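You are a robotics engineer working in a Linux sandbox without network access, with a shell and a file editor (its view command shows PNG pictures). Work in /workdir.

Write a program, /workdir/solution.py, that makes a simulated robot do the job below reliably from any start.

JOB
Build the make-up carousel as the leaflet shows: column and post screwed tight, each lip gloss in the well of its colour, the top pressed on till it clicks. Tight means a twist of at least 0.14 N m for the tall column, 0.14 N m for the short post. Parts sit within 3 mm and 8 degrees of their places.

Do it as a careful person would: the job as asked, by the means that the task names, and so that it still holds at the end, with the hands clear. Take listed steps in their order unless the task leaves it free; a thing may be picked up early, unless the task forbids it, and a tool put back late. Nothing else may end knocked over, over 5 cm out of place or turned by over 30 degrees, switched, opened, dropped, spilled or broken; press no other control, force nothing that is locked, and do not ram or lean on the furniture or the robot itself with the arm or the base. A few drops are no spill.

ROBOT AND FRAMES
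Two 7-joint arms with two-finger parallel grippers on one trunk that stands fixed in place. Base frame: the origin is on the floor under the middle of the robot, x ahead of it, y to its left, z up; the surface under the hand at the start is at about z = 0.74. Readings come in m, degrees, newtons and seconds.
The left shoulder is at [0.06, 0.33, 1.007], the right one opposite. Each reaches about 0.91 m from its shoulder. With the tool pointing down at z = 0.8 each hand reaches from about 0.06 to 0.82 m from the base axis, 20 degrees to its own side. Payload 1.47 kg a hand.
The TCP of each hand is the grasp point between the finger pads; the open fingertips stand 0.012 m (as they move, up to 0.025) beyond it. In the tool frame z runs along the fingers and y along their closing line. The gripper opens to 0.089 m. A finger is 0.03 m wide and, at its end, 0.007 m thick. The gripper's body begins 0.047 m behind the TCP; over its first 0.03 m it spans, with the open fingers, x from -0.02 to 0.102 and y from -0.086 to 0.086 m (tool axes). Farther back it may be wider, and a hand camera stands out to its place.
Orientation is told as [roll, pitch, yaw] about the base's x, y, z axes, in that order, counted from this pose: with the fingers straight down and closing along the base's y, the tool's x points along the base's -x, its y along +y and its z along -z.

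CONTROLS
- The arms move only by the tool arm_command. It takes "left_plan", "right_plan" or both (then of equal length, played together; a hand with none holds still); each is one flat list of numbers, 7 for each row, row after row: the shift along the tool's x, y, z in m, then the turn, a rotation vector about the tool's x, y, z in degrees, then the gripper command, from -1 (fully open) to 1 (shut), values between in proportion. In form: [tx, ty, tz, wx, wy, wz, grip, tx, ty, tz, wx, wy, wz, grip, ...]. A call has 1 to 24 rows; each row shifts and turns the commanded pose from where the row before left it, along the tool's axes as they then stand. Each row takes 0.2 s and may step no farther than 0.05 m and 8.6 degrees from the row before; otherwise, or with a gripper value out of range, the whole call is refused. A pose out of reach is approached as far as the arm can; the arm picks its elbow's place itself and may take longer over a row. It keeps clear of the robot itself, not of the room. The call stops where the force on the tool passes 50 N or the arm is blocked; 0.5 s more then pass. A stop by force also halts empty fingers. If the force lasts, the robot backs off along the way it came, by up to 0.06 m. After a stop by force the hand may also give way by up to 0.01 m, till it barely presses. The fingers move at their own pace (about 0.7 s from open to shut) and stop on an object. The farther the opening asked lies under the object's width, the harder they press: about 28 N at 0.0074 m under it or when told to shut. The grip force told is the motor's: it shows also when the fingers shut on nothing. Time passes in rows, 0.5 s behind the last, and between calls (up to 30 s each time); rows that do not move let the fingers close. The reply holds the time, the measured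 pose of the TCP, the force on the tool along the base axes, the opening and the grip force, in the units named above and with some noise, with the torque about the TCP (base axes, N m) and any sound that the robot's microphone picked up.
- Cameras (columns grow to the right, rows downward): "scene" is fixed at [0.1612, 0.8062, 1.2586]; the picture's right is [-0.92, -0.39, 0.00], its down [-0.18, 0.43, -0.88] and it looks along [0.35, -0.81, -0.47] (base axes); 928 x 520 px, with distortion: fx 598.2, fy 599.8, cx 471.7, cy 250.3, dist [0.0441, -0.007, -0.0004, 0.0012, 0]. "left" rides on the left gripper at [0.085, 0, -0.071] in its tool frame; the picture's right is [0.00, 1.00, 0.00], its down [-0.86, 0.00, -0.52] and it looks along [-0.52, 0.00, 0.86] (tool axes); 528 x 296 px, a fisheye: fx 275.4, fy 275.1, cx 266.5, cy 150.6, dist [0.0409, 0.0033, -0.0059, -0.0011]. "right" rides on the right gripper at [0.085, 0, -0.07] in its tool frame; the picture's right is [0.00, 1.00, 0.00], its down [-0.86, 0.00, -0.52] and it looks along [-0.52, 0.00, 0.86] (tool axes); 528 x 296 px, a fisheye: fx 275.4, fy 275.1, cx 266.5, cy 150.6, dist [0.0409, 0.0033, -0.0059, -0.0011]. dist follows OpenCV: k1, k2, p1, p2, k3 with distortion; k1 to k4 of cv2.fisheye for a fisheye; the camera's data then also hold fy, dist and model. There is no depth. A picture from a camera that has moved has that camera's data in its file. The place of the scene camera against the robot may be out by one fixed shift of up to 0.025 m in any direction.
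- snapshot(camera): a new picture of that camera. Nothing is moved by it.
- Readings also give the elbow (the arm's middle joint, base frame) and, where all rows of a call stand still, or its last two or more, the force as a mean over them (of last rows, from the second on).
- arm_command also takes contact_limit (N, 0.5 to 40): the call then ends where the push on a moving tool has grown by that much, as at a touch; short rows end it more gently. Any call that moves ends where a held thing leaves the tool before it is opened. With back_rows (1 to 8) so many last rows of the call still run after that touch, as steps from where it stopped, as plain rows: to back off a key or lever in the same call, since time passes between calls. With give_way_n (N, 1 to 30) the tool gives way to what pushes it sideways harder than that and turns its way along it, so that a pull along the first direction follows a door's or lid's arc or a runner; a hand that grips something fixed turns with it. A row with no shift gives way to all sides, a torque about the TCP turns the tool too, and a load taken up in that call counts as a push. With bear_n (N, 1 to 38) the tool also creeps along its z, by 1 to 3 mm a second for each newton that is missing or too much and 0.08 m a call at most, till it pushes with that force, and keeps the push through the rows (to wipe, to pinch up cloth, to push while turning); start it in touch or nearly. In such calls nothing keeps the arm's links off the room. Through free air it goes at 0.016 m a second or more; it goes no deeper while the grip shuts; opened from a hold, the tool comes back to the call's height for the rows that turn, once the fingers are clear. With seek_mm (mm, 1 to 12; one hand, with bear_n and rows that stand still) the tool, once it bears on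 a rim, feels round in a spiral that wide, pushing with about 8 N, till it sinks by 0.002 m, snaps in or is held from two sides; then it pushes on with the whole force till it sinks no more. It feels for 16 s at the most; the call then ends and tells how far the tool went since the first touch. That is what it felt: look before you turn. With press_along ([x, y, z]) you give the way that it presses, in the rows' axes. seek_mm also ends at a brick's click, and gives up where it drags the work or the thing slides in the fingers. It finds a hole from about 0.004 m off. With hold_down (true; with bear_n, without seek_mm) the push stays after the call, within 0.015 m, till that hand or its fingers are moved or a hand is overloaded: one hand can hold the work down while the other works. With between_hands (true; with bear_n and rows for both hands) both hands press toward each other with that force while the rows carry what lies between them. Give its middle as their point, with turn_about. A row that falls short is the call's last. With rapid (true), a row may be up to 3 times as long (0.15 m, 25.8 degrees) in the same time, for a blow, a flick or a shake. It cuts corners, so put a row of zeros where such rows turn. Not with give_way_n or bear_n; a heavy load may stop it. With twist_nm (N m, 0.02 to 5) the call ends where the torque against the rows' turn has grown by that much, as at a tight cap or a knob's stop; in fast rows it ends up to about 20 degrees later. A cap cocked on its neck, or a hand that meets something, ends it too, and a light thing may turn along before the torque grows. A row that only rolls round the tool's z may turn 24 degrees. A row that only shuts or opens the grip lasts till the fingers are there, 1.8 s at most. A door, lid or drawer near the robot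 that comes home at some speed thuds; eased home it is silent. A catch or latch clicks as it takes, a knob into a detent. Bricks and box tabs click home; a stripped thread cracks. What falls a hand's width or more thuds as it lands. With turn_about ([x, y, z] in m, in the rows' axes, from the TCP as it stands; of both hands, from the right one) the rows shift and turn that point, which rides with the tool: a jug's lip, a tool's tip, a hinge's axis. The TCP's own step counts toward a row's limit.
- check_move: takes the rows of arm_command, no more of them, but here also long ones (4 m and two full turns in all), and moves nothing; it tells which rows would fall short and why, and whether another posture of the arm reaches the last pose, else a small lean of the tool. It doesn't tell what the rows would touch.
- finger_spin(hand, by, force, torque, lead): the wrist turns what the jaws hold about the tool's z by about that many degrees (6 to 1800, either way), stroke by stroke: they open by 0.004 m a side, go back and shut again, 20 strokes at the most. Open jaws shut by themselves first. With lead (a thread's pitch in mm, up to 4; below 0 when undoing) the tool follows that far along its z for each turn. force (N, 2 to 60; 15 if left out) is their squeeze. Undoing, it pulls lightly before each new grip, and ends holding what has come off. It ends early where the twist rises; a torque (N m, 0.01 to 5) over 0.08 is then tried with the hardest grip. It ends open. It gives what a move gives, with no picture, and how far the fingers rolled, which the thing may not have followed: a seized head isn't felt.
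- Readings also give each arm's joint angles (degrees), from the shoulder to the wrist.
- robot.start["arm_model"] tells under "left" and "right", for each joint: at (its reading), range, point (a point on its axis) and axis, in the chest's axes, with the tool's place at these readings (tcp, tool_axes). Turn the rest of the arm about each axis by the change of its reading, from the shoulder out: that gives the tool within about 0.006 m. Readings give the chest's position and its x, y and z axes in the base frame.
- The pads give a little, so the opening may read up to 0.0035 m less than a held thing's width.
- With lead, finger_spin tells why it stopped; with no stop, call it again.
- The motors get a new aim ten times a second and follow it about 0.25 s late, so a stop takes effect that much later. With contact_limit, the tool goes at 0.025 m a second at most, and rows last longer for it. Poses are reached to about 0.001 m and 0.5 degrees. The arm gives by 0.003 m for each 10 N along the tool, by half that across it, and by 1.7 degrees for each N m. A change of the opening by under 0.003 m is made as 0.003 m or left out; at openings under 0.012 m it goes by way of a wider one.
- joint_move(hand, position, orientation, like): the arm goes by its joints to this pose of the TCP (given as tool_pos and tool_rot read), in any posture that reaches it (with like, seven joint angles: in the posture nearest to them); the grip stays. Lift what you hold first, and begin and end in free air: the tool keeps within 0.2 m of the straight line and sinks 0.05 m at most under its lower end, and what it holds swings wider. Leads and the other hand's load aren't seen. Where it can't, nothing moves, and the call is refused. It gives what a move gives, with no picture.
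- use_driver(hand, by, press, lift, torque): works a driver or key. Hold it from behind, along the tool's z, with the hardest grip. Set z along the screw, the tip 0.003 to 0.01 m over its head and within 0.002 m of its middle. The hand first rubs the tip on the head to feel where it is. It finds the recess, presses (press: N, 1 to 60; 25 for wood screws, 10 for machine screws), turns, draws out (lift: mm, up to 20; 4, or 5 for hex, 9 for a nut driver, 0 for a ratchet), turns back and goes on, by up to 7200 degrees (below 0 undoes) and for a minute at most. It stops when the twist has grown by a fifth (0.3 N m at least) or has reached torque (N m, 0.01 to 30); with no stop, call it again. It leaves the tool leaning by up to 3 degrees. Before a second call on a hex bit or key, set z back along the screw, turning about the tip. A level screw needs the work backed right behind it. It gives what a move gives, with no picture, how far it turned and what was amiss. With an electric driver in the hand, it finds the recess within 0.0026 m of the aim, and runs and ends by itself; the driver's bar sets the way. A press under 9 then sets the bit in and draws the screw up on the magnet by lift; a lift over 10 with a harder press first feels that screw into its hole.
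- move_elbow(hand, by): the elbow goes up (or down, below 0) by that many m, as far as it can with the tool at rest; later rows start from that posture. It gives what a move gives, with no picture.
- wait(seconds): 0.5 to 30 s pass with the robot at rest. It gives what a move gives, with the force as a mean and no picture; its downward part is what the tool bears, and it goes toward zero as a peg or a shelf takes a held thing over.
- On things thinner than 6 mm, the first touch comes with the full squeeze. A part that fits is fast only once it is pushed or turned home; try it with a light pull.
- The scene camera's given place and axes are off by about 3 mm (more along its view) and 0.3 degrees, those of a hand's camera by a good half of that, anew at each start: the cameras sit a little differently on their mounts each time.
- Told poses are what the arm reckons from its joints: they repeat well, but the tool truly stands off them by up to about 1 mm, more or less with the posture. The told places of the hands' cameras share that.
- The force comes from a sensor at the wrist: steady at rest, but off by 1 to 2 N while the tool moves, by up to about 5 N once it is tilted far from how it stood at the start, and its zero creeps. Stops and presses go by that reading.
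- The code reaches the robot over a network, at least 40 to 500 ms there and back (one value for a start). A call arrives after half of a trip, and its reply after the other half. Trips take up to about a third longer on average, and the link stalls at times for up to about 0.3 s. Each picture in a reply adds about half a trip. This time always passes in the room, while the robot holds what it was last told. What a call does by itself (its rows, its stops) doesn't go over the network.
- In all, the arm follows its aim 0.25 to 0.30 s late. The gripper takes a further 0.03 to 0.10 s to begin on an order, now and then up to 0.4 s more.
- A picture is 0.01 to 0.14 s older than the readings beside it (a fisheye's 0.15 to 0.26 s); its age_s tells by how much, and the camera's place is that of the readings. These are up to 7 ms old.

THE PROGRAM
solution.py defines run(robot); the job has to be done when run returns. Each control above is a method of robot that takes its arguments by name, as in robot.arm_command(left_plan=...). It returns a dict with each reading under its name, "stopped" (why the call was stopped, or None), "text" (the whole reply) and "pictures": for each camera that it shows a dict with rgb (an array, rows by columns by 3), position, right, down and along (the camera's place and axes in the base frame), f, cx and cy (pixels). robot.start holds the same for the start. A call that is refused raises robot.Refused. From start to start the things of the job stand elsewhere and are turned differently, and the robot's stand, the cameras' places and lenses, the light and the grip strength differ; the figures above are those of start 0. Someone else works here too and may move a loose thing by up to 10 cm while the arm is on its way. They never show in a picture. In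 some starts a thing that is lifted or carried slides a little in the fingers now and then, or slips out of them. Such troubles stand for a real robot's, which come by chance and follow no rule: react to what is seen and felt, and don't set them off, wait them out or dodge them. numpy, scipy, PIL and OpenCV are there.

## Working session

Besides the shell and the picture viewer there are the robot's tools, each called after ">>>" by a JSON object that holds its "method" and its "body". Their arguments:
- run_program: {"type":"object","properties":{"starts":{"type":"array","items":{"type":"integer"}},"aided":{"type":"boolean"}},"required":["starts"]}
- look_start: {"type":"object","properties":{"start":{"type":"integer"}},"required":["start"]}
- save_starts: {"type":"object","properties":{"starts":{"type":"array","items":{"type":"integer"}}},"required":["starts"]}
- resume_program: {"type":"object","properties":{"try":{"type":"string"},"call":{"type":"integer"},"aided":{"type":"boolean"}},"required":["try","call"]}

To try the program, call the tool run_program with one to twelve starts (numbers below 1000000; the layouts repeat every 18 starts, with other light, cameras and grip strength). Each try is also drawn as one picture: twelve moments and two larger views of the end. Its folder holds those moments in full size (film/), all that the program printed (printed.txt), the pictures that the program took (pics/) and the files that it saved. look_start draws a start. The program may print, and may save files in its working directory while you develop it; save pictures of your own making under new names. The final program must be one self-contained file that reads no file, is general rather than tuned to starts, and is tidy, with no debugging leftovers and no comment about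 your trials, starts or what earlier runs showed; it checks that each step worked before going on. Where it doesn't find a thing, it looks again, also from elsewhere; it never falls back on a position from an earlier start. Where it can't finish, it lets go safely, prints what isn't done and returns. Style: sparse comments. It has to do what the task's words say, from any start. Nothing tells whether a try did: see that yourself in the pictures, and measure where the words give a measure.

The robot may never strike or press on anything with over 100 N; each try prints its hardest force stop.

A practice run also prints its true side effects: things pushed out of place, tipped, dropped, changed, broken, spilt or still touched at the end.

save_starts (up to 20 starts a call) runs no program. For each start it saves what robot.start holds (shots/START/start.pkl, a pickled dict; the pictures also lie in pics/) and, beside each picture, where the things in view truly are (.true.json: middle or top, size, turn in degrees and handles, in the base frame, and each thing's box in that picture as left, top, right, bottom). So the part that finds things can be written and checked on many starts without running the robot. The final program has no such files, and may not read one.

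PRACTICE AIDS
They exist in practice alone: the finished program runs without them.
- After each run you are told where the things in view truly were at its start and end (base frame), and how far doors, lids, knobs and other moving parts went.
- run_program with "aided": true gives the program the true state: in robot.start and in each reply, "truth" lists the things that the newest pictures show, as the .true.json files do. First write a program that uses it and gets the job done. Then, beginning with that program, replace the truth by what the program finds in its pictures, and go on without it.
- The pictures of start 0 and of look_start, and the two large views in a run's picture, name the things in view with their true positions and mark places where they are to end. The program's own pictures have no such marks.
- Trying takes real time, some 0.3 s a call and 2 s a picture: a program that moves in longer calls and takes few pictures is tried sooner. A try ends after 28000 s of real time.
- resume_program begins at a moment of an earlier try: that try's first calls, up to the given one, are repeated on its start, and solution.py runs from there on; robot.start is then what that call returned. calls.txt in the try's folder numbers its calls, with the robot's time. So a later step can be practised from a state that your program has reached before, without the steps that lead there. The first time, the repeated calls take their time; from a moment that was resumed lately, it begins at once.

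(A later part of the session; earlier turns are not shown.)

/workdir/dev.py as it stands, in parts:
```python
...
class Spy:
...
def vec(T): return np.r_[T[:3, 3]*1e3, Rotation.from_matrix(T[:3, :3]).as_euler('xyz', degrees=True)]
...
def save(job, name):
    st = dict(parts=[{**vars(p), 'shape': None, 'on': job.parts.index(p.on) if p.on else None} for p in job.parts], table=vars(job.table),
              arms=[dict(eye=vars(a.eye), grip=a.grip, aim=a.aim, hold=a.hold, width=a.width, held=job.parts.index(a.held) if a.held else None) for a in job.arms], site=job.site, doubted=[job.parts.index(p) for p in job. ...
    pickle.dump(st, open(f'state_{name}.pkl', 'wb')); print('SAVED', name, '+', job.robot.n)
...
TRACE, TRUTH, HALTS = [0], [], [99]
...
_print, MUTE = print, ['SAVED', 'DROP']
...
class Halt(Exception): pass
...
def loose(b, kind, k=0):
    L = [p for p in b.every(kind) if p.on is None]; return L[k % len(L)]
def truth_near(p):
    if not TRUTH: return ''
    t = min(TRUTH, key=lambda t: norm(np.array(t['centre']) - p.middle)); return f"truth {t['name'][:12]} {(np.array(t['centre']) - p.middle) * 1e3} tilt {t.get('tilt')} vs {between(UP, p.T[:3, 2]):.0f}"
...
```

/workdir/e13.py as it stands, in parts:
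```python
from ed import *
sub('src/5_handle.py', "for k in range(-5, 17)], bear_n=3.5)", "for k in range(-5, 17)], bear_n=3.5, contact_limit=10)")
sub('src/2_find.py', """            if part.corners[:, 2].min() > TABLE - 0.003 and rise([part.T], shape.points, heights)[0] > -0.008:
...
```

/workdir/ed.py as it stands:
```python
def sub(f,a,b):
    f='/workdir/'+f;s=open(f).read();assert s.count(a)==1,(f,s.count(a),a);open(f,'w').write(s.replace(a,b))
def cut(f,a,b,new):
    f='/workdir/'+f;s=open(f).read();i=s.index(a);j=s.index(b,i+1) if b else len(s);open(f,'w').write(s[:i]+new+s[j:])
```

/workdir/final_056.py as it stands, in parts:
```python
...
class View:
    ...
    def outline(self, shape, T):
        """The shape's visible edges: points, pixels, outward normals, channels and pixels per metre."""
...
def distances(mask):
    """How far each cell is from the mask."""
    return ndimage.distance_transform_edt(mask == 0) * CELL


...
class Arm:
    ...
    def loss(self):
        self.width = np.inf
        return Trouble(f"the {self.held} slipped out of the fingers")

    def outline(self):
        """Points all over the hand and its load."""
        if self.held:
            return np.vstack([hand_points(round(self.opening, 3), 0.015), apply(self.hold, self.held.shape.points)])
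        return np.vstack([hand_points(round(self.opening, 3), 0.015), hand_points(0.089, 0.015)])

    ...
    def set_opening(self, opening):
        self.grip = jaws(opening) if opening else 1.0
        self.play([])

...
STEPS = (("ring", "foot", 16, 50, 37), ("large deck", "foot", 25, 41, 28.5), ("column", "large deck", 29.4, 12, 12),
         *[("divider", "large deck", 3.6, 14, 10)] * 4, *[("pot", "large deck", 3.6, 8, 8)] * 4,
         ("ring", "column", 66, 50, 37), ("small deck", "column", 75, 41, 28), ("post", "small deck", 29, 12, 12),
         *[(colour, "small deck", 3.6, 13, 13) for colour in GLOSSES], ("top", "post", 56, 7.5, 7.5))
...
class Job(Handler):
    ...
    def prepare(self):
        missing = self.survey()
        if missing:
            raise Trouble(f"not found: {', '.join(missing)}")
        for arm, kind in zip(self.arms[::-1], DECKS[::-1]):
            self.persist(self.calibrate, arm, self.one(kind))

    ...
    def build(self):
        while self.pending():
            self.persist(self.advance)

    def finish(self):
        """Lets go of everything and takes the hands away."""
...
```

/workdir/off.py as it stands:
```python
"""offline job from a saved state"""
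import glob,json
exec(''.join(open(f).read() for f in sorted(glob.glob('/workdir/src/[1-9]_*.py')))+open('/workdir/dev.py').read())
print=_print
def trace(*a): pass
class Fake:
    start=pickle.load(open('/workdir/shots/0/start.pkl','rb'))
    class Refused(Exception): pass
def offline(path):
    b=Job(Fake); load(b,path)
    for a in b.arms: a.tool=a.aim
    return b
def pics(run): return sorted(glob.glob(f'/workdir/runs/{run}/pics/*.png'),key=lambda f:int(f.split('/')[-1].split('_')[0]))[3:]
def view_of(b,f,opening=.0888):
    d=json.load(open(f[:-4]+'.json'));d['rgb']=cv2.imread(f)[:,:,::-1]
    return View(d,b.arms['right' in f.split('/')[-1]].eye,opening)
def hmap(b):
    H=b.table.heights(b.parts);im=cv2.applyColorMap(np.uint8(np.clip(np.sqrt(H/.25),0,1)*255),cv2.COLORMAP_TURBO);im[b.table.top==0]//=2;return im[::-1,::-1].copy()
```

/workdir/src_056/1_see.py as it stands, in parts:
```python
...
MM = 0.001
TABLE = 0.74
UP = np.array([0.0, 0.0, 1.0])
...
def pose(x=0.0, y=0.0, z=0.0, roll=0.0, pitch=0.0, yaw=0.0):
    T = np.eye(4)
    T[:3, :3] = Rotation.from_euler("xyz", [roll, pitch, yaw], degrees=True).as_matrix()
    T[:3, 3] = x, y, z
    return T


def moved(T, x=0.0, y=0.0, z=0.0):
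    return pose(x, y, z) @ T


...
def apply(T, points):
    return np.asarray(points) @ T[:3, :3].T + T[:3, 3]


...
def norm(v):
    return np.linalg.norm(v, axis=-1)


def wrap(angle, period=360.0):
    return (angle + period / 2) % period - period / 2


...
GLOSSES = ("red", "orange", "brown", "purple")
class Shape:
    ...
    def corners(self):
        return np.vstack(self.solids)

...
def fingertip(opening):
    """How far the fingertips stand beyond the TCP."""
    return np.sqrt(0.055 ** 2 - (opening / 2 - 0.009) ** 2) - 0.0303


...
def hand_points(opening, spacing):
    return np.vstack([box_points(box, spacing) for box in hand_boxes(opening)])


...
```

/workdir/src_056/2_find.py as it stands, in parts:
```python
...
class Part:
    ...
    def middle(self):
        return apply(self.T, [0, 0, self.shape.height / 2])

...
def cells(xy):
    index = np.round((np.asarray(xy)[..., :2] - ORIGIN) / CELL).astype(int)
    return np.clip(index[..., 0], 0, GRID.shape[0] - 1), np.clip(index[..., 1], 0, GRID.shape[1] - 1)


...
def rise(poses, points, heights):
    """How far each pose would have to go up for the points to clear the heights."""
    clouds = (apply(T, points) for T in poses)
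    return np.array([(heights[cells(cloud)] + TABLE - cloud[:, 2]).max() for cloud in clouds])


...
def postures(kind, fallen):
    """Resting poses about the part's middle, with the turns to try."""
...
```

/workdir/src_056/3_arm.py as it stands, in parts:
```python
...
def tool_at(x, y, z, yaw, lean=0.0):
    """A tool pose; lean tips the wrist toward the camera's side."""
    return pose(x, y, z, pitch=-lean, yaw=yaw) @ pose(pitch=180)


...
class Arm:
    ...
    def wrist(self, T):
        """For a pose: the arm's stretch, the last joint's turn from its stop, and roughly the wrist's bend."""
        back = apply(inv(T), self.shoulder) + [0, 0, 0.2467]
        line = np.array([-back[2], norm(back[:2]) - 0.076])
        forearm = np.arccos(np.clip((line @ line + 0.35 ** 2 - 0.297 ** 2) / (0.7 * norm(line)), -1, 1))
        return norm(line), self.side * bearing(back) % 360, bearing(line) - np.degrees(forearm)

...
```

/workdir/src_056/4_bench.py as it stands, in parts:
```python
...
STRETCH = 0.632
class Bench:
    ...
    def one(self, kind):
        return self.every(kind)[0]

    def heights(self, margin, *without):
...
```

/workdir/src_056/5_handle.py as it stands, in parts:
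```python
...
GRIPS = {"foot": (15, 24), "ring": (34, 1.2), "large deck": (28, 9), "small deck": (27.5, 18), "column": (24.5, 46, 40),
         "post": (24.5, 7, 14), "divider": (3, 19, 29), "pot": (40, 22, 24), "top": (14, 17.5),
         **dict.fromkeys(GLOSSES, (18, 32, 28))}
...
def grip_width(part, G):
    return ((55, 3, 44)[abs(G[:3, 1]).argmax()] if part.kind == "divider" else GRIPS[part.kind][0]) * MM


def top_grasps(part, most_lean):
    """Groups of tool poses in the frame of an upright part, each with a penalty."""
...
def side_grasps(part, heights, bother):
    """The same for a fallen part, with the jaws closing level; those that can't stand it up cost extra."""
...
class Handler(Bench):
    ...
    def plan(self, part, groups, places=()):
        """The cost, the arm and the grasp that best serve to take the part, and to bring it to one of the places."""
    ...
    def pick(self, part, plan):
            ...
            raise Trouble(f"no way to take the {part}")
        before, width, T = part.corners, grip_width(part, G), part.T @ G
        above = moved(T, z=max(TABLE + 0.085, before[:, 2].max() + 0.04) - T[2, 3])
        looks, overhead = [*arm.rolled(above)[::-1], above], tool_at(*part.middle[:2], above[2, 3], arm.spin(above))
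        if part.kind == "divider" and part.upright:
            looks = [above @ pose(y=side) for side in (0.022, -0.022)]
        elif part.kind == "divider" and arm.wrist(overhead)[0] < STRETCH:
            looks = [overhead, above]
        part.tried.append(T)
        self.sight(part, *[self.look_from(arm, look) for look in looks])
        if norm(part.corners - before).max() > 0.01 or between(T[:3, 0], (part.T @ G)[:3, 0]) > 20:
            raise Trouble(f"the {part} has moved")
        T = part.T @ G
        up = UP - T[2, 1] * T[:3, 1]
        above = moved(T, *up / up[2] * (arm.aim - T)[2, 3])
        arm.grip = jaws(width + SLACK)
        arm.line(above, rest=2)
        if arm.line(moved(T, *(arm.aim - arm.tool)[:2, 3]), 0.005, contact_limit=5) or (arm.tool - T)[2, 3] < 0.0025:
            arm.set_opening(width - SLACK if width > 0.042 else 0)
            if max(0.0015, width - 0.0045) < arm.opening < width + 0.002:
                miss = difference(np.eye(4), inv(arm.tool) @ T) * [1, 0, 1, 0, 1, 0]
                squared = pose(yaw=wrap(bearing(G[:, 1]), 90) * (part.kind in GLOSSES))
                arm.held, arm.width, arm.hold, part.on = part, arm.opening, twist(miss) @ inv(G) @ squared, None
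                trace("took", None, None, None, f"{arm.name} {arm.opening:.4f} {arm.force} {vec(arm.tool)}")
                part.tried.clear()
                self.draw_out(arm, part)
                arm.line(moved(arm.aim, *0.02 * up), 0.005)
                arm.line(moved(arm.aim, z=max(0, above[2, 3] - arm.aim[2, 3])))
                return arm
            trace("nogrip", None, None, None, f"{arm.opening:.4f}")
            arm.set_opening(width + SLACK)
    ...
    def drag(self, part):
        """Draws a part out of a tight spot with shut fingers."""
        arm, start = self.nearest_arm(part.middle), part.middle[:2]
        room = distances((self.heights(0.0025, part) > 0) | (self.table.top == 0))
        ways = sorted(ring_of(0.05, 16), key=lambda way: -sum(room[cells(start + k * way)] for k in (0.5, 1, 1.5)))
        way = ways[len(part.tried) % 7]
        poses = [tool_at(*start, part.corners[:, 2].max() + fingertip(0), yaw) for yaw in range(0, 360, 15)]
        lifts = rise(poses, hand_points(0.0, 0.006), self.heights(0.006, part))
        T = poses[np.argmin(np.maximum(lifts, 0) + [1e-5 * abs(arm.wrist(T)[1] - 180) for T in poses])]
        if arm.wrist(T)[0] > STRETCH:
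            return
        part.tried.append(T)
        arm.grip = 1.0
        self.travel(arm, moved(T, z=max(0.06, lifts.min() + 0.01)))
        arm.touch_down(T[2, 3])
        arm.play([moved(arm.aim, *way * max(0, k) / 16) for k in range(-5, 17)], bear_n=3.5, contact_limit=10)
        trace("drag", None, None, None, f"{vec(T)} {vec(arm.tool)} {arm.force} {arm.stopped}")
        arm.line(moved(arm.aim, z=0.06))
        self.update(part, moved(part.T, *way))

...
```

View /workdir/v/g206.png

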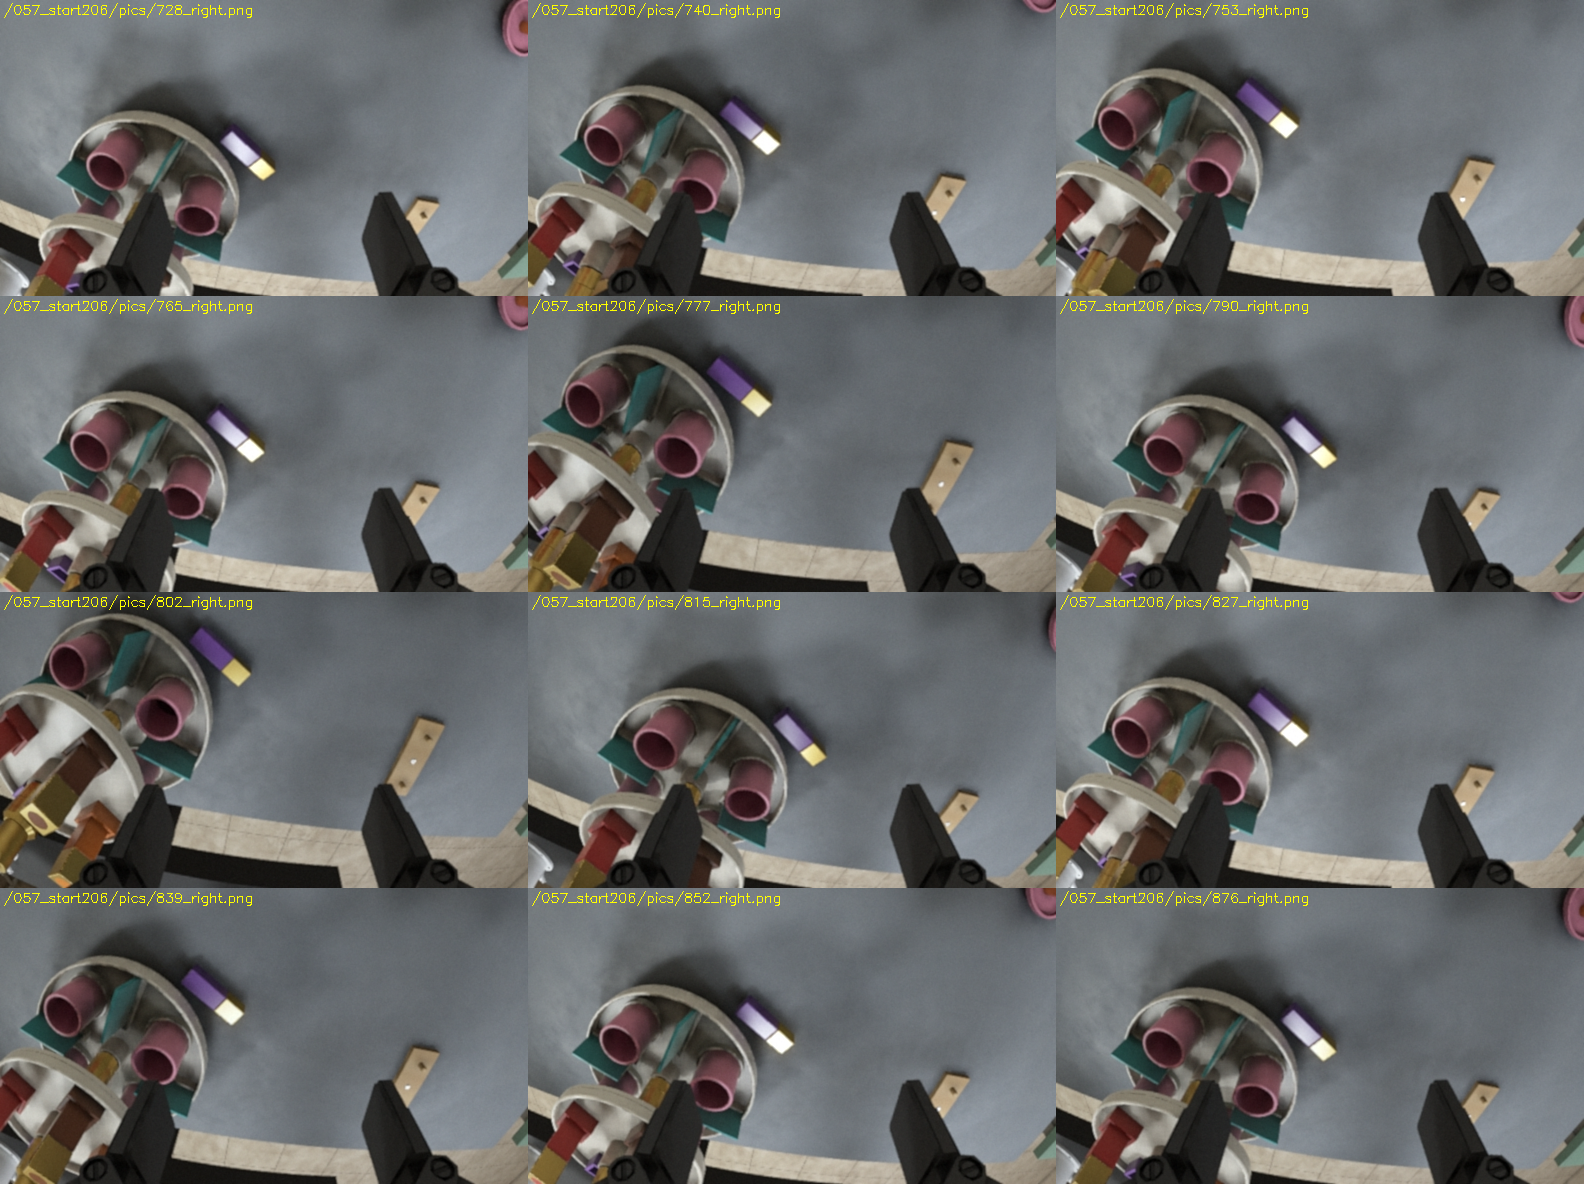

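```bash
cd /workdir && sed -n 140,232p src/1_see.py
```

```text
        return np.vstack([np.vstack(rims) * [k, k, 1] for k in (1, 0.7, 0.4)])

    @property
    def height(self):
        return self.corners[:, 2].max()

    @property
    def radius(self):
        return norm(self.corners[:, :2]).max()


SEAT_R, SLOT_R, WELL_R = 62.0, 64.0, 44.0
HUB_H = 28.3


def deck(outer, rim_height):
    shape, outside, inside = Shape(90), ring_of(outer, 24), ring_of(outer - 3, 24)
    for k in range(24):
        shape.solid(np.array([outside[k - 1], outside[k], inside[k], inside[k - 1]]), 0, rim_height)
    shape.solid(ring_of(outer), 0, 3.6).solid(ring_of(13.3), 0, HUB_H)
    shape.rim(ring_of(outer, 120), rim_height).rim(ring_of(outer - 3, 120), rim_height, hole=True)
    return shape.rim(ring_of(13.3), HUB_H).rim(ring_of(8, 30), HUB_H, hole=True)


def large_deck():
    shape = deck(95, 18)
    for yaw in range(0, 360, 90):
        shape.solid(placed(ring_of(23.5, 16), SEAT_R, yaw + 45), 0, 12).solid(placed(box_of(28, 5), SLOT_R, yaw), 0, 14)
        shape.rim(placed(ring_of(23.5), SEAT_R, yaw + 45), 12)
        shape.rim(placed(ring_of(20.45), SEAT_R, yaw + 45), 12, hole=True)
        for side in (-3.6, 3.6):
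            wall = placed(box_of(25, 1.53) + [0, side], SLOT_R, yaw)
            for a, b in (wall[:2], wall[2:]):
                shape.edge([*a, 14], [*b, 14], UP, 0 * UP, "light")
    return shape


def small_deck(colours=()):
    shape = deck(66.2, 11.7)
    for k, colour in enumerate(colours):
        shape.solid(placed(box_of(12.4, 12.4), WELL_R, 90 * k), 4.5, 17.1, colour)
    return shape


SHAPES = {
    "foot": Shape().solid(ring_of(72), 0, 12).rim(ring_of(72, 100), 12)
                   .rods("brass", (12, 12, 16), (7.5, 16, 53.5), (3.7, 53.5, 65.7)),
    "ring": Shape().solid(ring_of(17), 0, 9).rim(ring_of(14.35), 9, hole=True).rim(ring_of(11.05), 9),
    "large deck": large_deck(),
    "small deck": small_deck(),
    "column": Shape().rods("brass", (12.2, 0, 65.5), (7.3, 65.5, 103), (3.7, 103, 115.2)),
    "post": Shape().rods("brass", (12.3, 0, 26.3), (8.6, 26.3, 55.8), (4.1, 55.8, 64.8)),
    "divider": Shape(180).solid(box_of(27.5, 1.5), 0, 44, "teal"),
    "pot": Shape().rods("pink", (20, 0, 46)).rim(ring_of(17), 46, hole=True),
    "top": Shape().solid(ring_of(12), 0, 12.5).rods("pink", (31, 12.5, 20)).rods("brass", (6.9, 14.7, 38))
                  .solid(ring_of(4), 38, 43).rim(ring_of(28, 60), 20, hole=True),
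    **{colour: Shape(90).solid(box_of(8.7, 8.7), 0, 39, colour).solid(box_of(8.8, 8.8), 39, 62, "brass")
       for colour in GLOSSES},
}


# ---------------------------------------------------------------- the hand

def fingertip(opening):
    """How far the fingertips stand beyond the TCP."""
    return np.sqrt(0.055 ** 2 - (opening / 2 - 0.009) ** 2) - 0.0303


def hand_boxes(opening):
    """Lower and upper corners of boxes round the hand in the tool frame; the first six are the fingers."""
    w, tip = opening / 2, fingertip(opening)
    boxes = []
    for half, y0, y1, z0, z1 in ((.015, w, w + .007, tip - .04, tip), (.009, w + .007, w + .013, tip - .04, tip - .011),
                                 (.015, w + .003, w + .036, -.085, tip - .04)):
        boxes += [((-half, y0, z0), (half, y1, z1)), ((-half, -y1, z0), (half, -y0, z1))]
    boxes += [((-.028, -.04, -.09), (.028, .04, -.05)), ((-.04, -.052, -.3), (.04, .052, -.09)),
              ((-.06, -.02, -.127), (-.03, .02, -.087)), ((.072, -.016, -.11), (.111, .016, -.068)),
              ((.03, -.012, -.14), (.08, .012, -.087)), ((-.11, -.11, -.3), (.11, .11, -.2))]
    return np.array(boxes)


def box_points(box, spacing):
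    axes = [np.linspace(a, b, int(np.ceil((b - a) / spacing)) + 1) for a, b in box.T]
    points = np.stack(np.meshgrid(*axes), -1).reshape(-1, 3)
    return points[((points == box[0]) | (points == box[1])).any(1)]


@functools.cache
def hand_points(opening, spacing):
    return np.vstack([box_points(box, spacing) for box in hand_boxes(opening)])


# ---------------------------------------------------------------- pictures
```

```bash
cd /workdir && ls runs/046_start44/*.pkl | tr '\n' ' '; cat > t15.py <<'EOF'
exec(open('off.py').read())
b=offline('046_start44/state_17.pkl')
c=b.one('foot').middle[:2]; print(c, [ (p.kind) for p in b.parts if not p.on])
p=b.one('purple')
rest=list(postures('purple',True))[-1][0]
p.T=pose(*(c+[.066,-.093]),TABLE,yaw=36+90)@rest
print(vec(p.T),p.middle)
g=list(side_grasps(p,b.heights(0.0,p),2.5)); print(len(g), b.plan(p,g)[:2])
poses=[tool_at(*p.middle[:2],p.corners[:,2].max()+fingertip(0),yaw) for yaw in range(0,360,15)]
for m in (0.0,.0025,.006): print(m,rise(poses,hand_points(0.0,.006),b.heights(m,p))*1e3)
EOF
python3 t15.py
```

```text
runs/046_start44/state_0.pkl runs/046_start44/state_1.pkl runs/046_start44/state_10.pkl runs/046_start44/state_11.pkl runs/046_start44/state_12.pkl runs/046_start44/state_13.pkl runs/046_start44/state_14.pkl runs/046_start44/state_15.pkl runs/046_start44/state_16.pkl runs/046_start44/state_17.pkl runs/046_start44/state_18.pkl runs/046_start44/state_19.pkl runs/046_start44/state_2.pkl runs/046_start44/state_3.pkl runs/046_start44/state_4.pkl runs/046_start44/state_5.pkl runs/046_start44/state_6.pkl runs/046_start44/state_7.pkl runs/046_start44/state_8.pkl runs/046_start44/state_9.pkl [ 0.5 -0.1] ['foot', 'top', 'purple']
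[ 527.1 -201.2  748.8   90.     0.   126. ] [ 0.6 -0.2  0.7]
0 (inf, None)
0.0 [ 49.5  15.   15.   15.   63.4  49.5  17.9  17.9  17.9  66.4  12.5  63.4  49.5  15.   15.   15.   63.4  49.5  31.5  85.4 113.6 113.6  85.4  63.4]
0.0025 [ 63.4  49.5  15.   15.   63.4  49.5  25.4  66.4  66.4  66.4  25.4  63.4  63.4  49.5  15.   15.   63.4  49.5  31.5  85.4 113.6 113.6  85.4  63.4]
0.006 [ 63.4  49.5  49.5  49.5  63.4  63.4  66.4  66.4  66.4  66.4  55.   63.4  63.4  49.5  49.5  49.5  63.4  63.4  55.   85.4 113.6 113.6  85.4  85.4]
```

```bash
cd /workdir && cat > t16.py <<'EOF'
"""coverage: parts resting on the table next to the carousel"""
import sys
exec(open('off.py').read())
rng=np.random.default_rng(1)
N=int(sys.argv[1]) if len(sys.argv)>1 else 24
for kind,state,lying in [('purple',17,1),('purple',17,0),('pot',10,1),('pot',10,0),('post',13,1),('post',13,0),('ring',11,0),('divider',6,1),('top',18,0),('column',2,1)]:
    if len(sys.argv)>2 and kind not in sys.argv[2:]: continue
    bad=[];n=0
    for run in ('046_start44','046_start41'):
        b=offline(f'{run}/state_{state}.pkl'); c=b.one('foot').middle[:2]; p=loose(b,kind)
        rest=list(postures(kind,True))[-1][0] if lying else pose()
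        k=0
        while k<N//2:
            r,a,yaw=rng.uniform(.075,.15),rng.uniform(-130,130),rng.uniform(0,360)
            p.T=pose(*(c+pose(yaw=a)[:2,0]*r),TABLE,yaw=yaw)@rest
            P=apply(p.T,p.shape.points); R=norm(P[:,:2]-c)
            if (R<np.where(P[:,2]>TABLE+.025,.096,.073)).any() or not b.table.top[cells(p.middle)]: continue
            k+=1;n+=1
            g=list(side_grasps(p,b.heights(0.0,p),2.5)) if lying else list(top_grasps(p,40))
            plan=b.plan(p,g)
            if plan[1] is None:
                note=''
                if hasattr(b,'drag_pose'): note=b.drag_note(p)
                bad.append(f'r{r*1e3:.0f}/a{a:.0f}/t{wrap(yaw-a,180):.0f}{note}')
    print(kind,'lying' if lying else 'up',f'{n-len(bad)}/{n}',' '.join(bad),flush=True)
EOF
time python3 t16.py 24
```

```text
purple lying 18/24 r100/a75/t34 r96/a-4/t-3 r119/a-62/t5 r86/a83/t-17 r96/a-128/t1 r93/a70/t6
purple up 20/24 r112/a-75/t-58 r113/a74/t32 r112/a123/t-20 r109/a-33/t25
pot lying 19/24 r124/a28/t-15 r122/a30/t-19 r125/a50/t9 r123/a116/t10 r122/a-0/t14
pot up 24/24 
post lying 18/24 r116/a-1/t75 r108/a96/t42 r91/a-39/t-3 r101/a-108/t-18 r119/a1/t13 r91/a26/t-15
post up 24/24 
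ring up 17/24 r94/a-56/t-37 r90/a38/t57 r108/a-118/t26 r91/a-44/t89 r100/a21/t-21 r97/a-8/t54 r105/a66/t-15
divider lying 10/24 r134/a-99/t-3 r134/a-116/t17 r149/a25/t3 r122/a-39/t-29 r109/a26/t9 r134/a85/t19 r117/a-74/t9 r111/a109/t-18 r115/a-114/t-28 r121/a-15/t37 r117/a70/t33 r147/a11/t-23 r128/a12/t-25 r110/a47/t37
top up 22/24 r105/a104/t81 r107/a-77/t6
column lying 20/24 r119/a11/t-40 r100/a-8/t6 r112/a22/t-9 r102/a65/t18
real	0m21.116s
user	0m21.040s
sys	0m0.080s
```

```bash
cd /workdir && ls -d runs/041* runs/040*; f=$(ls -d runs/041* | head -1); awk '/^def grip_width/,/^def headroom/' $f/solution.py; for r in runs/041*; do echo $r; grep -h "nogrip\|took\|slip" $r/trace.txt | cut -c1-140; done
```

```text
runs/040_start16
runs/041_start16
def grip_width(part, G):
    if part.kind == "divider":
        return [0.055, 0.003, 0.044][abs(G[:3, 1]).argmax()]
    return GRIPS[part.kind][0] * MM


def top_grasps(part, most_lean):
    """Groups of tool poses in the frame of an upright part, each with a penalty."""
    for lean in (lean for lean in LEANS if abs(lean) <= most_lean):
        offset, tip = OFFSETS.get(part.kind, 0), GRIPS[part.kind][1]
        if part.kind == "ring":
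            offset = -7 * np.sign(lean)
            tip += 8 * abs(np.sin(np.radians(lean)))
        elif part.kind == "post":
            tip += 8 * abs(np.sin(np.radians(lean)))
        T = tool_at(0, 0, 0, 0, lean)
        T = moved(T, *UP * tip * MM - apply(T, [-offset * MM, 0, fingertip(grip_width(part, T))]))
        yield abs(lean) / 8, [turn @ T for turn in turns(part)]


def side_grasps(part, heights, bother):
    """The same for a fallen part, with the jaws closing level; those that can't stand it up cost extra."""
    axes = part.T[:3, :3].T
    if part.kind == "divider":
        across = [sign * axis for axis in axes for sign in (1, -1) if abs(axis[2]) < 0.35]
    elif abs(axes[2, 2]) > 0.98:
        across = np.c_[ring_of(1, 12), np.zeros(12)]
    else:
        across = [np.cross(UP, sign * axes[2]) for sign in (1, -1)]
    for y, lean, along in itertools.product(across, SIDE_LEANS, (0, 8, -8, 16, -16)):
        T = pose(roll=90 - between(UP, y), yaw=bearing(y) - 90) @ tool_at(0, 0, 0, 0, lean)
        width, point = grip_width(part, inv(part.T) @ T), apply(part.T, UP * GRIPS[part.kind][-1] * MM)
        point += along * MM * (axes[0] if abs(axes[2] @ y) > 0.5 else axes[2]) + y * ((part.middle - point) @ y)
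        T = moved(T, *point - 0.004 * UP - fingertip(width) * T[:3, 2])
        gap = -0.0006 if part.kind == "divider" else 0.0018
        G = inv(part.T) @ moved(T, z=max(0, headroom(T, width, heights) + gap))
        x, aside, z = apply(inv(G), part.shape.edges[:, :3]).T
        bite = np.minimum(0.015 - abs(x), fingertip(width) - z)[abs(aside) > width / 2 - 0.0005].max(initial=0)
        if bite > 0.0006:
            amiss = min((amiss for amiss, _ in rests(part, G, width)), default=np.inf)
            yield bother * amiss + abs(lean) / 80 * (amiss > 0.5) + abs(along) / 12 + 300 * max(0, 0.004 - bite), [G]


def headroom(T, width, heights):
runs/041_start16
2 took left 0.0028 [ 0.5 -0.1  0.4] [586.2 272.  789.5 176.6   0.2 -90.5]
6 took left 0.0542 [ 0.4 -0.2  2.9] [ 559.3   82.1  765.4 -179.8   16.    -0. ]
13 took left 0.0028 [0.  0.2 0.6] [508.9 289.4 789.2 175.8  -0.3  90.3]
16 took left 0.0542 [ 0.3 -0.8  4.7] [ 456.    70.8  766.6 -180.    38.1 -139.6]
25 took left 0.0028 [0.1 0.  1.1] [550.1 270.9 788.6 176.7   0.  -90.3]
28 took left 0.0542 [-0.7 -0.1  4. ] [508.5 122.2 762.1 180.    0.1  79.5]
31 took right 0.0542 [-1.   0.8  0.6] [489.8 140.1 766.1 179.7 -52.1 -29.7]
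38 took left 0.0028 [-0.4  0.2  1. ] [478.2 271.2 789.3 176.9  -0.2 -90.3]
41 nogrip 0.0325
45 nogrip 0.0318
49 nogrip 0.0318
53 nogrip 0.0259
57 took right 0.0542 [-1.2  1.1  2.4] [ 453.9  130.7  766.4 -179.8  -45.   -63.8]
```

```bash
cd /workdir && cat > e14.py <<'EOF'
from ed import *
f='src/5_handle.py'
cut(f,'def grip_width','def top_grasps','''def grip_width(part, G):
    axis = abs(G[:3, 1]).argmax()
    return np.ptp(part.shape.corners[:, axis]) if axis == 2 or part.kind == "divider" else GRIPS[part.kind][0] * MM


''')
sub(f,'''        across = [np.cross(UP, sign * axes[2]) for sign in (1, -1)]
''','''        end_to_end = abs(axes[2, 2]) < 0.35 and part.shape.height < 0.07
        across = [sign * axis for axis in (np.cross(UP, axes[2]), axes[2])[:1 + end_to_end] for sign in (1, -1)]
''')
sub(f,'''        T = moved(T, *point - 0.004 * UP - fingertip(width) * T[:3, 2])
''','''        if abs(axes[2] @ y) > 0.5:
            point = part.middle + along * MM * np.cross(UP, y)
        T = moved(T, *point - 0.004 * UP - fingertip(width) * T[:3, 2])
''')
sub(f,'(part.kind in GLOSSES))\n                arm.held','(part.kind in GLOSSES and abs(G[2, 1]) < 0.5))\n                arm.held')
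cut(f,'        poses = [tool_at(*start, part.corners','        part.tried.append(T)\n        arm.grip = 1.0','''        top = part.corners[:, 2].max() + fingertip(0)
        poses = [tool_at(*start + ways[0] * k, top, yaw) @ pose(x) for k in (0, 0.15, 0.3)[:SPOTS.get(part.kind, 1)]
                 for x in (0, 0.012, -0.012) for yaw in range(0, 360, 15)]
        lifts = np.maximum(0, [rise(poses, hand_points(0.0, 0.006), self.heights(gap, part)) for gap in (0.0025, 0.006)])
        awkward = [0.1 * norm(T[:2, 3] - start) + 1e-5 * abs(arm.wrist(T)[1] - 180) for T in poses]
        best = np.argmin(5 * lifts[0] + lifts[1] + awkward)
        T = poses[best]
        if arm.wrist(T)[0] > STRETCH or lifts[0, best] > 0.005:
            return
''')
sub(f,'moved(T, z=max(0.06, lifts.min() + 0.01))','moved(T, z=0.06)')
sub(f,'''[:SPOTS.get(part.kind, 1)]''','''[:{"divider": 3, "ring": 2}.get(part.kind, 1)]''')
EOF
python3 e14.py && python3 - <<'EOF'
s=open('/workdir/t16.py').read()
s=s.replace("                if hasattr(b,'drag_pose'): note=b.drag_note(p)\n","""                def stop(arm,T): raise Halt(norm(T[:2,3]-p.middle[:2]))
                b.travel=stop
                try: b.drag(p); note=':NO'
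                except Halt as h: note=':drag%.0f'%(h.args[0]*1e3)
                p.tried.clear()
""")
open('/workdir/t16.py','w').write(s)
EOF
python3 t15.py | sed -n 3p; time python3 t16.py 40
```

```text
22 (np.float64(4.806189134915416), <__main__.Arm object at 0x7f6450bef610>)
purple lying 36/40 r100/a75/t34:NO r86/a83/t-17:NO r102/a-13/t-34:NO r83/a-77/t-1:NO
purple up 34/40 r112/a123/t-20:drag12 r109/a-33/t25:drag12 r107/a48/t8:drag12 r112/a-20/t47:drag0 r114/a-5/t20:drag0 r107/a-98/t86:drag0
pot lying 40/40 
pot up 40/40 
post lying 36/40 r102/a91/t33:NO r96/a-70/t-21:NO r85/a-33/t9:NO r106/a5/t-50:NO
post up 40/40 
ring up 32/40 r100/a122/t-84:drag19 r94/a-62/t66:NO r102/a99/t-42:drag17 r105/a84/t62:drag12 r103/a-95/t48:drag16 r100/a38/t-32:drag19 r106/a-6/t-71:drag12 r94/a-117/t-28:NO
divider lying 22/40 r108/a25/t-58:drag12 r98/a-40/t-78:drag26 r122/a21/t46:drag0 r149/a-49/t-44:drag0 r115/a-93/t50:drag0 r137/a47/t12:drag0 r126/a-39/t32:drag0 r109/a86/t-39:drag8 r109/a114/t-59:drag7 r122/a112/t-12:drag0 r113/a-70/t-25:drag8 r133/a-49/t4:drag0 r127/a26/t28:drag0 r122/a-76/t17:drag0 r116/a-68/t23:drag8 r120/a-76/t5:drag0 r129/a71/t-6:drag0 r112/a7/t-4:drag12
top up 35/40 r107/a4/t-21:drag0 r105/a19/t30:drag0 r107/a70/t-72:drag12 r104/a1/t70:drag12 r105/a-88/t27:drag12
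column lying 24/40 r122/a96/t27:drag0 r122/a-8/t-31:drag0 r93/a51/t-14:NO r118/a-110/t-38:drag0 r99/a68/t24:NO r100/a99/t-12:NO r104/a-32/t-16:drag12 r97/a34/t-2:NO r102/a89/t-19:drag12 r94/a60/t21:NO r114/a-113/t-5:drag12 r98/a54/t-11:NO r106/a102/t-15:drag12 r119/a-64/t21:drag0 r92/a12/t-24:NO r115/a-129/t-4:drag12
real	0m53.581s
user	0m52.968s
sys	0m0.195s
```

```bash
cd /workdir && cat > e15.py <<'EOF'
from ed import *
f='src/5_handle.py'
sub(f,'''        end_to_end = abs(axes[2, 2]) < 0.35 and part.shape.height < 0.07
        across = [sign * axis for axis in (np.cross(UP, axes[2]), axes[2])[:1 + end_to_end] for sign in (1, -1)]
''','''        short = abs(axes[2, 2]) < 0.35 and part.shape.height < 0.07
        across = [sign * axis for axis in (np.cross(UP, axes[2]), axes[2])[:1 + short] for sign in (1, -1)]
''')
sub(f,'        if abs(axes[2] @ y) > 0.5:\n','        if end_to_end := abs(axes[2] @ y) > 0.5:\n')
sub(f,'''            yield bother * amiss + abs(lean) / 80 * (amiss > 0.5) + abs(along) / 12 + 300 * max(0, 0.004 - bite), [G]
''','''            shaky = abs(along) / 12 + 300 * max(0, 0.004 - bite) + 3 * end_to_end
            yield bother * amiss + abs(lean) / 80 * (amiss > 0.5) + shaky, [G]
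''')
EOF
python3 e15.py && cat >> dev.py <<'EOF'
class Nearby(Job):
    """lets things go beside the carousel"""
    drops = {}
    def travel(self, arm, goal):
        if arm.held and self.done in self.drops and arm.held.kind == STEPS[self.done][0] and sys._getframe(1).f_code.co_name == 'install':
            r = self.drops.pop(self.done) + min(arm.held.shape.radius, .02)
            at = (arm.aim @ arm.hold)[:3, 3]; out = at[:2] - self.site; xy = self.site + out / norm(out) * r
            if distances(1 - self.table.top)[cells(xy)] > .09:
                T = moved(arm.aim, *np.r_[xy, TABLE + .05] - at)
                super().travel(arm, moved(T, z=max(0, rise([T], arm.outline(), self.heights(.006))[0] + .004)))
                print('DROP', arm.held, 'r %.0f' % (r * 1e3), vec(arm.tool @ arm.hold))
                part, arm.held = arm.held, None; arm.set_opening(arm.opening + .01); arm.held = part
                raise arm.loss()
        return super().travel(arm, goal)
    def search(self, part):
        super().search(part); print('DROP found', part, 'r %.0f' % (1e3 * norm(part.middle[:2] - (self.site if self.site is not None else 0))), vec(part.T), truth_near(part))
def nearby(robot, steps, halts=60):
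    b = Nearby(Spy(robot)); HALTS[0] = halts; MUTE.append('Trying')
    rng = np.random.default_rng(int(np.asarray(robot.start['pictures']['left']['rgb']).sum()))
    b.drops = {k: rng.uniform(.096, .112) for k in steps(rng)}
    try:
        b.prepare(); save(b, 0); b.build(); b.finish(); print('BUILT')
    except Halt: pass
    except Trouble as t: print('GAVE UP', t)
    print('retries', halts - HALTS[0])
EOF
cat > x.py <<'EOF'
def run(robot):
    nearby(robot, lambda rng: [rng.integers(3, 7), rng.integers(7, 11), 11, 13, 14, 15, 16, 17])
EOF
./build.sh dev.py x.py; sed -n '/^def grip_width/,/^def headroom/p;/    def drag/,/    def fetch/p' src/5_handle.py
```

```text
1927 solution.py
def grip_width(part, G):
    axis = abs(G[:3, 1]).argmax()
    return np.ptp(part.shape.corners[:, axis]) if axis == 2 or part.kind == "divider" else GRIPS[part.kind][0] * MM


def top_grasps(part, most_lean):
    """Groups of tool poses in the frame of an upright part, each with a penalty."""
    for lean in (lean for lean in LEANS if abs(lean) <= most_lean):
        offset, tip = OFFSETS.get(part.kind, 0), GRIPS[part.kind][1]
        if part.kind == "ring":
            offset = -7 * np.sign(lean)
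            tip += 8 * abs(np.sin(np.radians(lean)))
        elif part.kind == "post":
            tip += 8 * abs(np.sin(np.radians(lean)))
        T = tool_at(0, 0, 0, 0, lean)
        T = moved(T, *UP * tip * MM - apply(T, [-offset * MM, 0, fingertip(grip_width(part, T))]))
        yield abs(lean) / 8, [turn @ T for turn in turns(part)]


def side_grasps(part, heights, bother):
    """The same for a fallen part, with the jaws closing level; those that can't stand it up cost extra."""
    axes = part.T[:3, :3].T
    if part.kind == "divider":
        raised = part.middle[2] > TABLE + 0.005
        across = [sign * axis for axis in axes[:2 + raised] for sign in (1, -1) if abs(axis[2]) < 0.35]
    elif abs(axes[2, 2]) > 0.98:
        across = np.c_[ring_of(1, 12), np.zeros(12)]
    else:
        short = abs(axes[2, 2]) < 0.35 and part.shape.height < 0.07
        across = [sign * axis for axis in (np.cross(UP, axes[2]), axes[2])[:1 + short] for sign in (1, -1)]
    for y, lean, along in itertools.product(across, SIDE_LEANS, (0, 8, -8, 16, -16)):
        T = pose(roll=90 - between(UP, y), yaw=bearing(y) - 90) @ tool_at(0, 0, 0, 0, lean)
        width, point = grip_width(part, inv(part.T) @ T), apply(part.T, UP * (GRIPS[part.kind][-1] + along) * MM)
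        if end_to_end := abs(axes[2] @ y) > 0.5:
            point = part.middle + along * MM * np.cross(UP, y)
        T = moved(T, *point - 0.004 * UP - fingertip(width) * T[:3, 2])
        gap, least_bite = (-0.0006, 0.0017) if part.kind == "divider" else (0.0018, 0.0006)
        G = inv(part.T) @ moved(T, z=max(0, headroom(T, width, heights) + gap))
        x, aside, z = apply(inv(G), part.shape.edges[:, :3]).T
        bite = np.minimum(0.015 - abs(x), fingertip(width) - z)[abs(aside) > width / 2 - 0.0005].max(initial=0)
        if bite > least_bite:
            amiss = min((amiss for amiss, _ in rests(part, G, width)), default=np.inf)
            shaky = abs(along) / 12 + 300 * max(0, 0.004 - bite) + 3 * end_to_end
            yield bother * amiss + abs(lean) / 80 * (amiss > 0.5) + shaky, [G]


def headroom(T, width, heights):
    def drag(self, part):
        """Draws a part out of a tight spot with shut fingers."""
        arm, start = self.nearest_arm(part.middle), part.middle[:2]
        room = distances((self.heights(0.0025, part) > 0) | (self.table.top == 0))
        ways = sorted(ring_of(0.05, 16), key=lambda way: -sum(room[cells(start + k * way)] for k in (0.5, 1, 1.5)))
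        way = ways[len(part.tried) % 7]
        top = part.corners[:, 2].max() + fingertip(0)
        poses = [tool_at(*start + ways[0] * k, top, yaw) @ pose(x) for k in (0, 0.15, 0.3)[:{"divider": 3, "ring": 2}.get(part.kind, 1)]
                 for x in (0, 0.012, -0.012) for yaw in range(0, 360, 15)]
        lifts = np.maximum(0, [rise(poses, hand_points(0.0, 0.006), self.heights(gap, part)) for gap in (0.0025, 0.006)])
        awkward = [0.1 * norm(T[:2, 3] - start) + 1e-5 * abs(arm.wrist(T)[1] - 180) for T in poses]
        best = np.argmin(5 * lifts[0] + lifts[1] + awkward)
        T = poses[best]
        if arm.wrist(T)[0] > STRETCH or lifts[0, best] > 0.005:
            return
        part.tried.append(T)
        arm.grip = 1.0
        self.travel(arm, moved(T, z=0.06))
        arm.touch_down(T[2, 3])
        arm.play([moved(arm.aim, *way * max(0, k) / 16) for k in range(-5, 17)], bear_n=3.5, contact_limit=10)
        trace("drag", None, None, None, f"{vec(T)} {vec(arm.tool)} {arm.force} {arm.stopped}")
        arm.line(moved(arm.aim, z=0.06))
        self.update(part, moved(part.T, *way))

    def fetch(self, part, places, most_lean):
```

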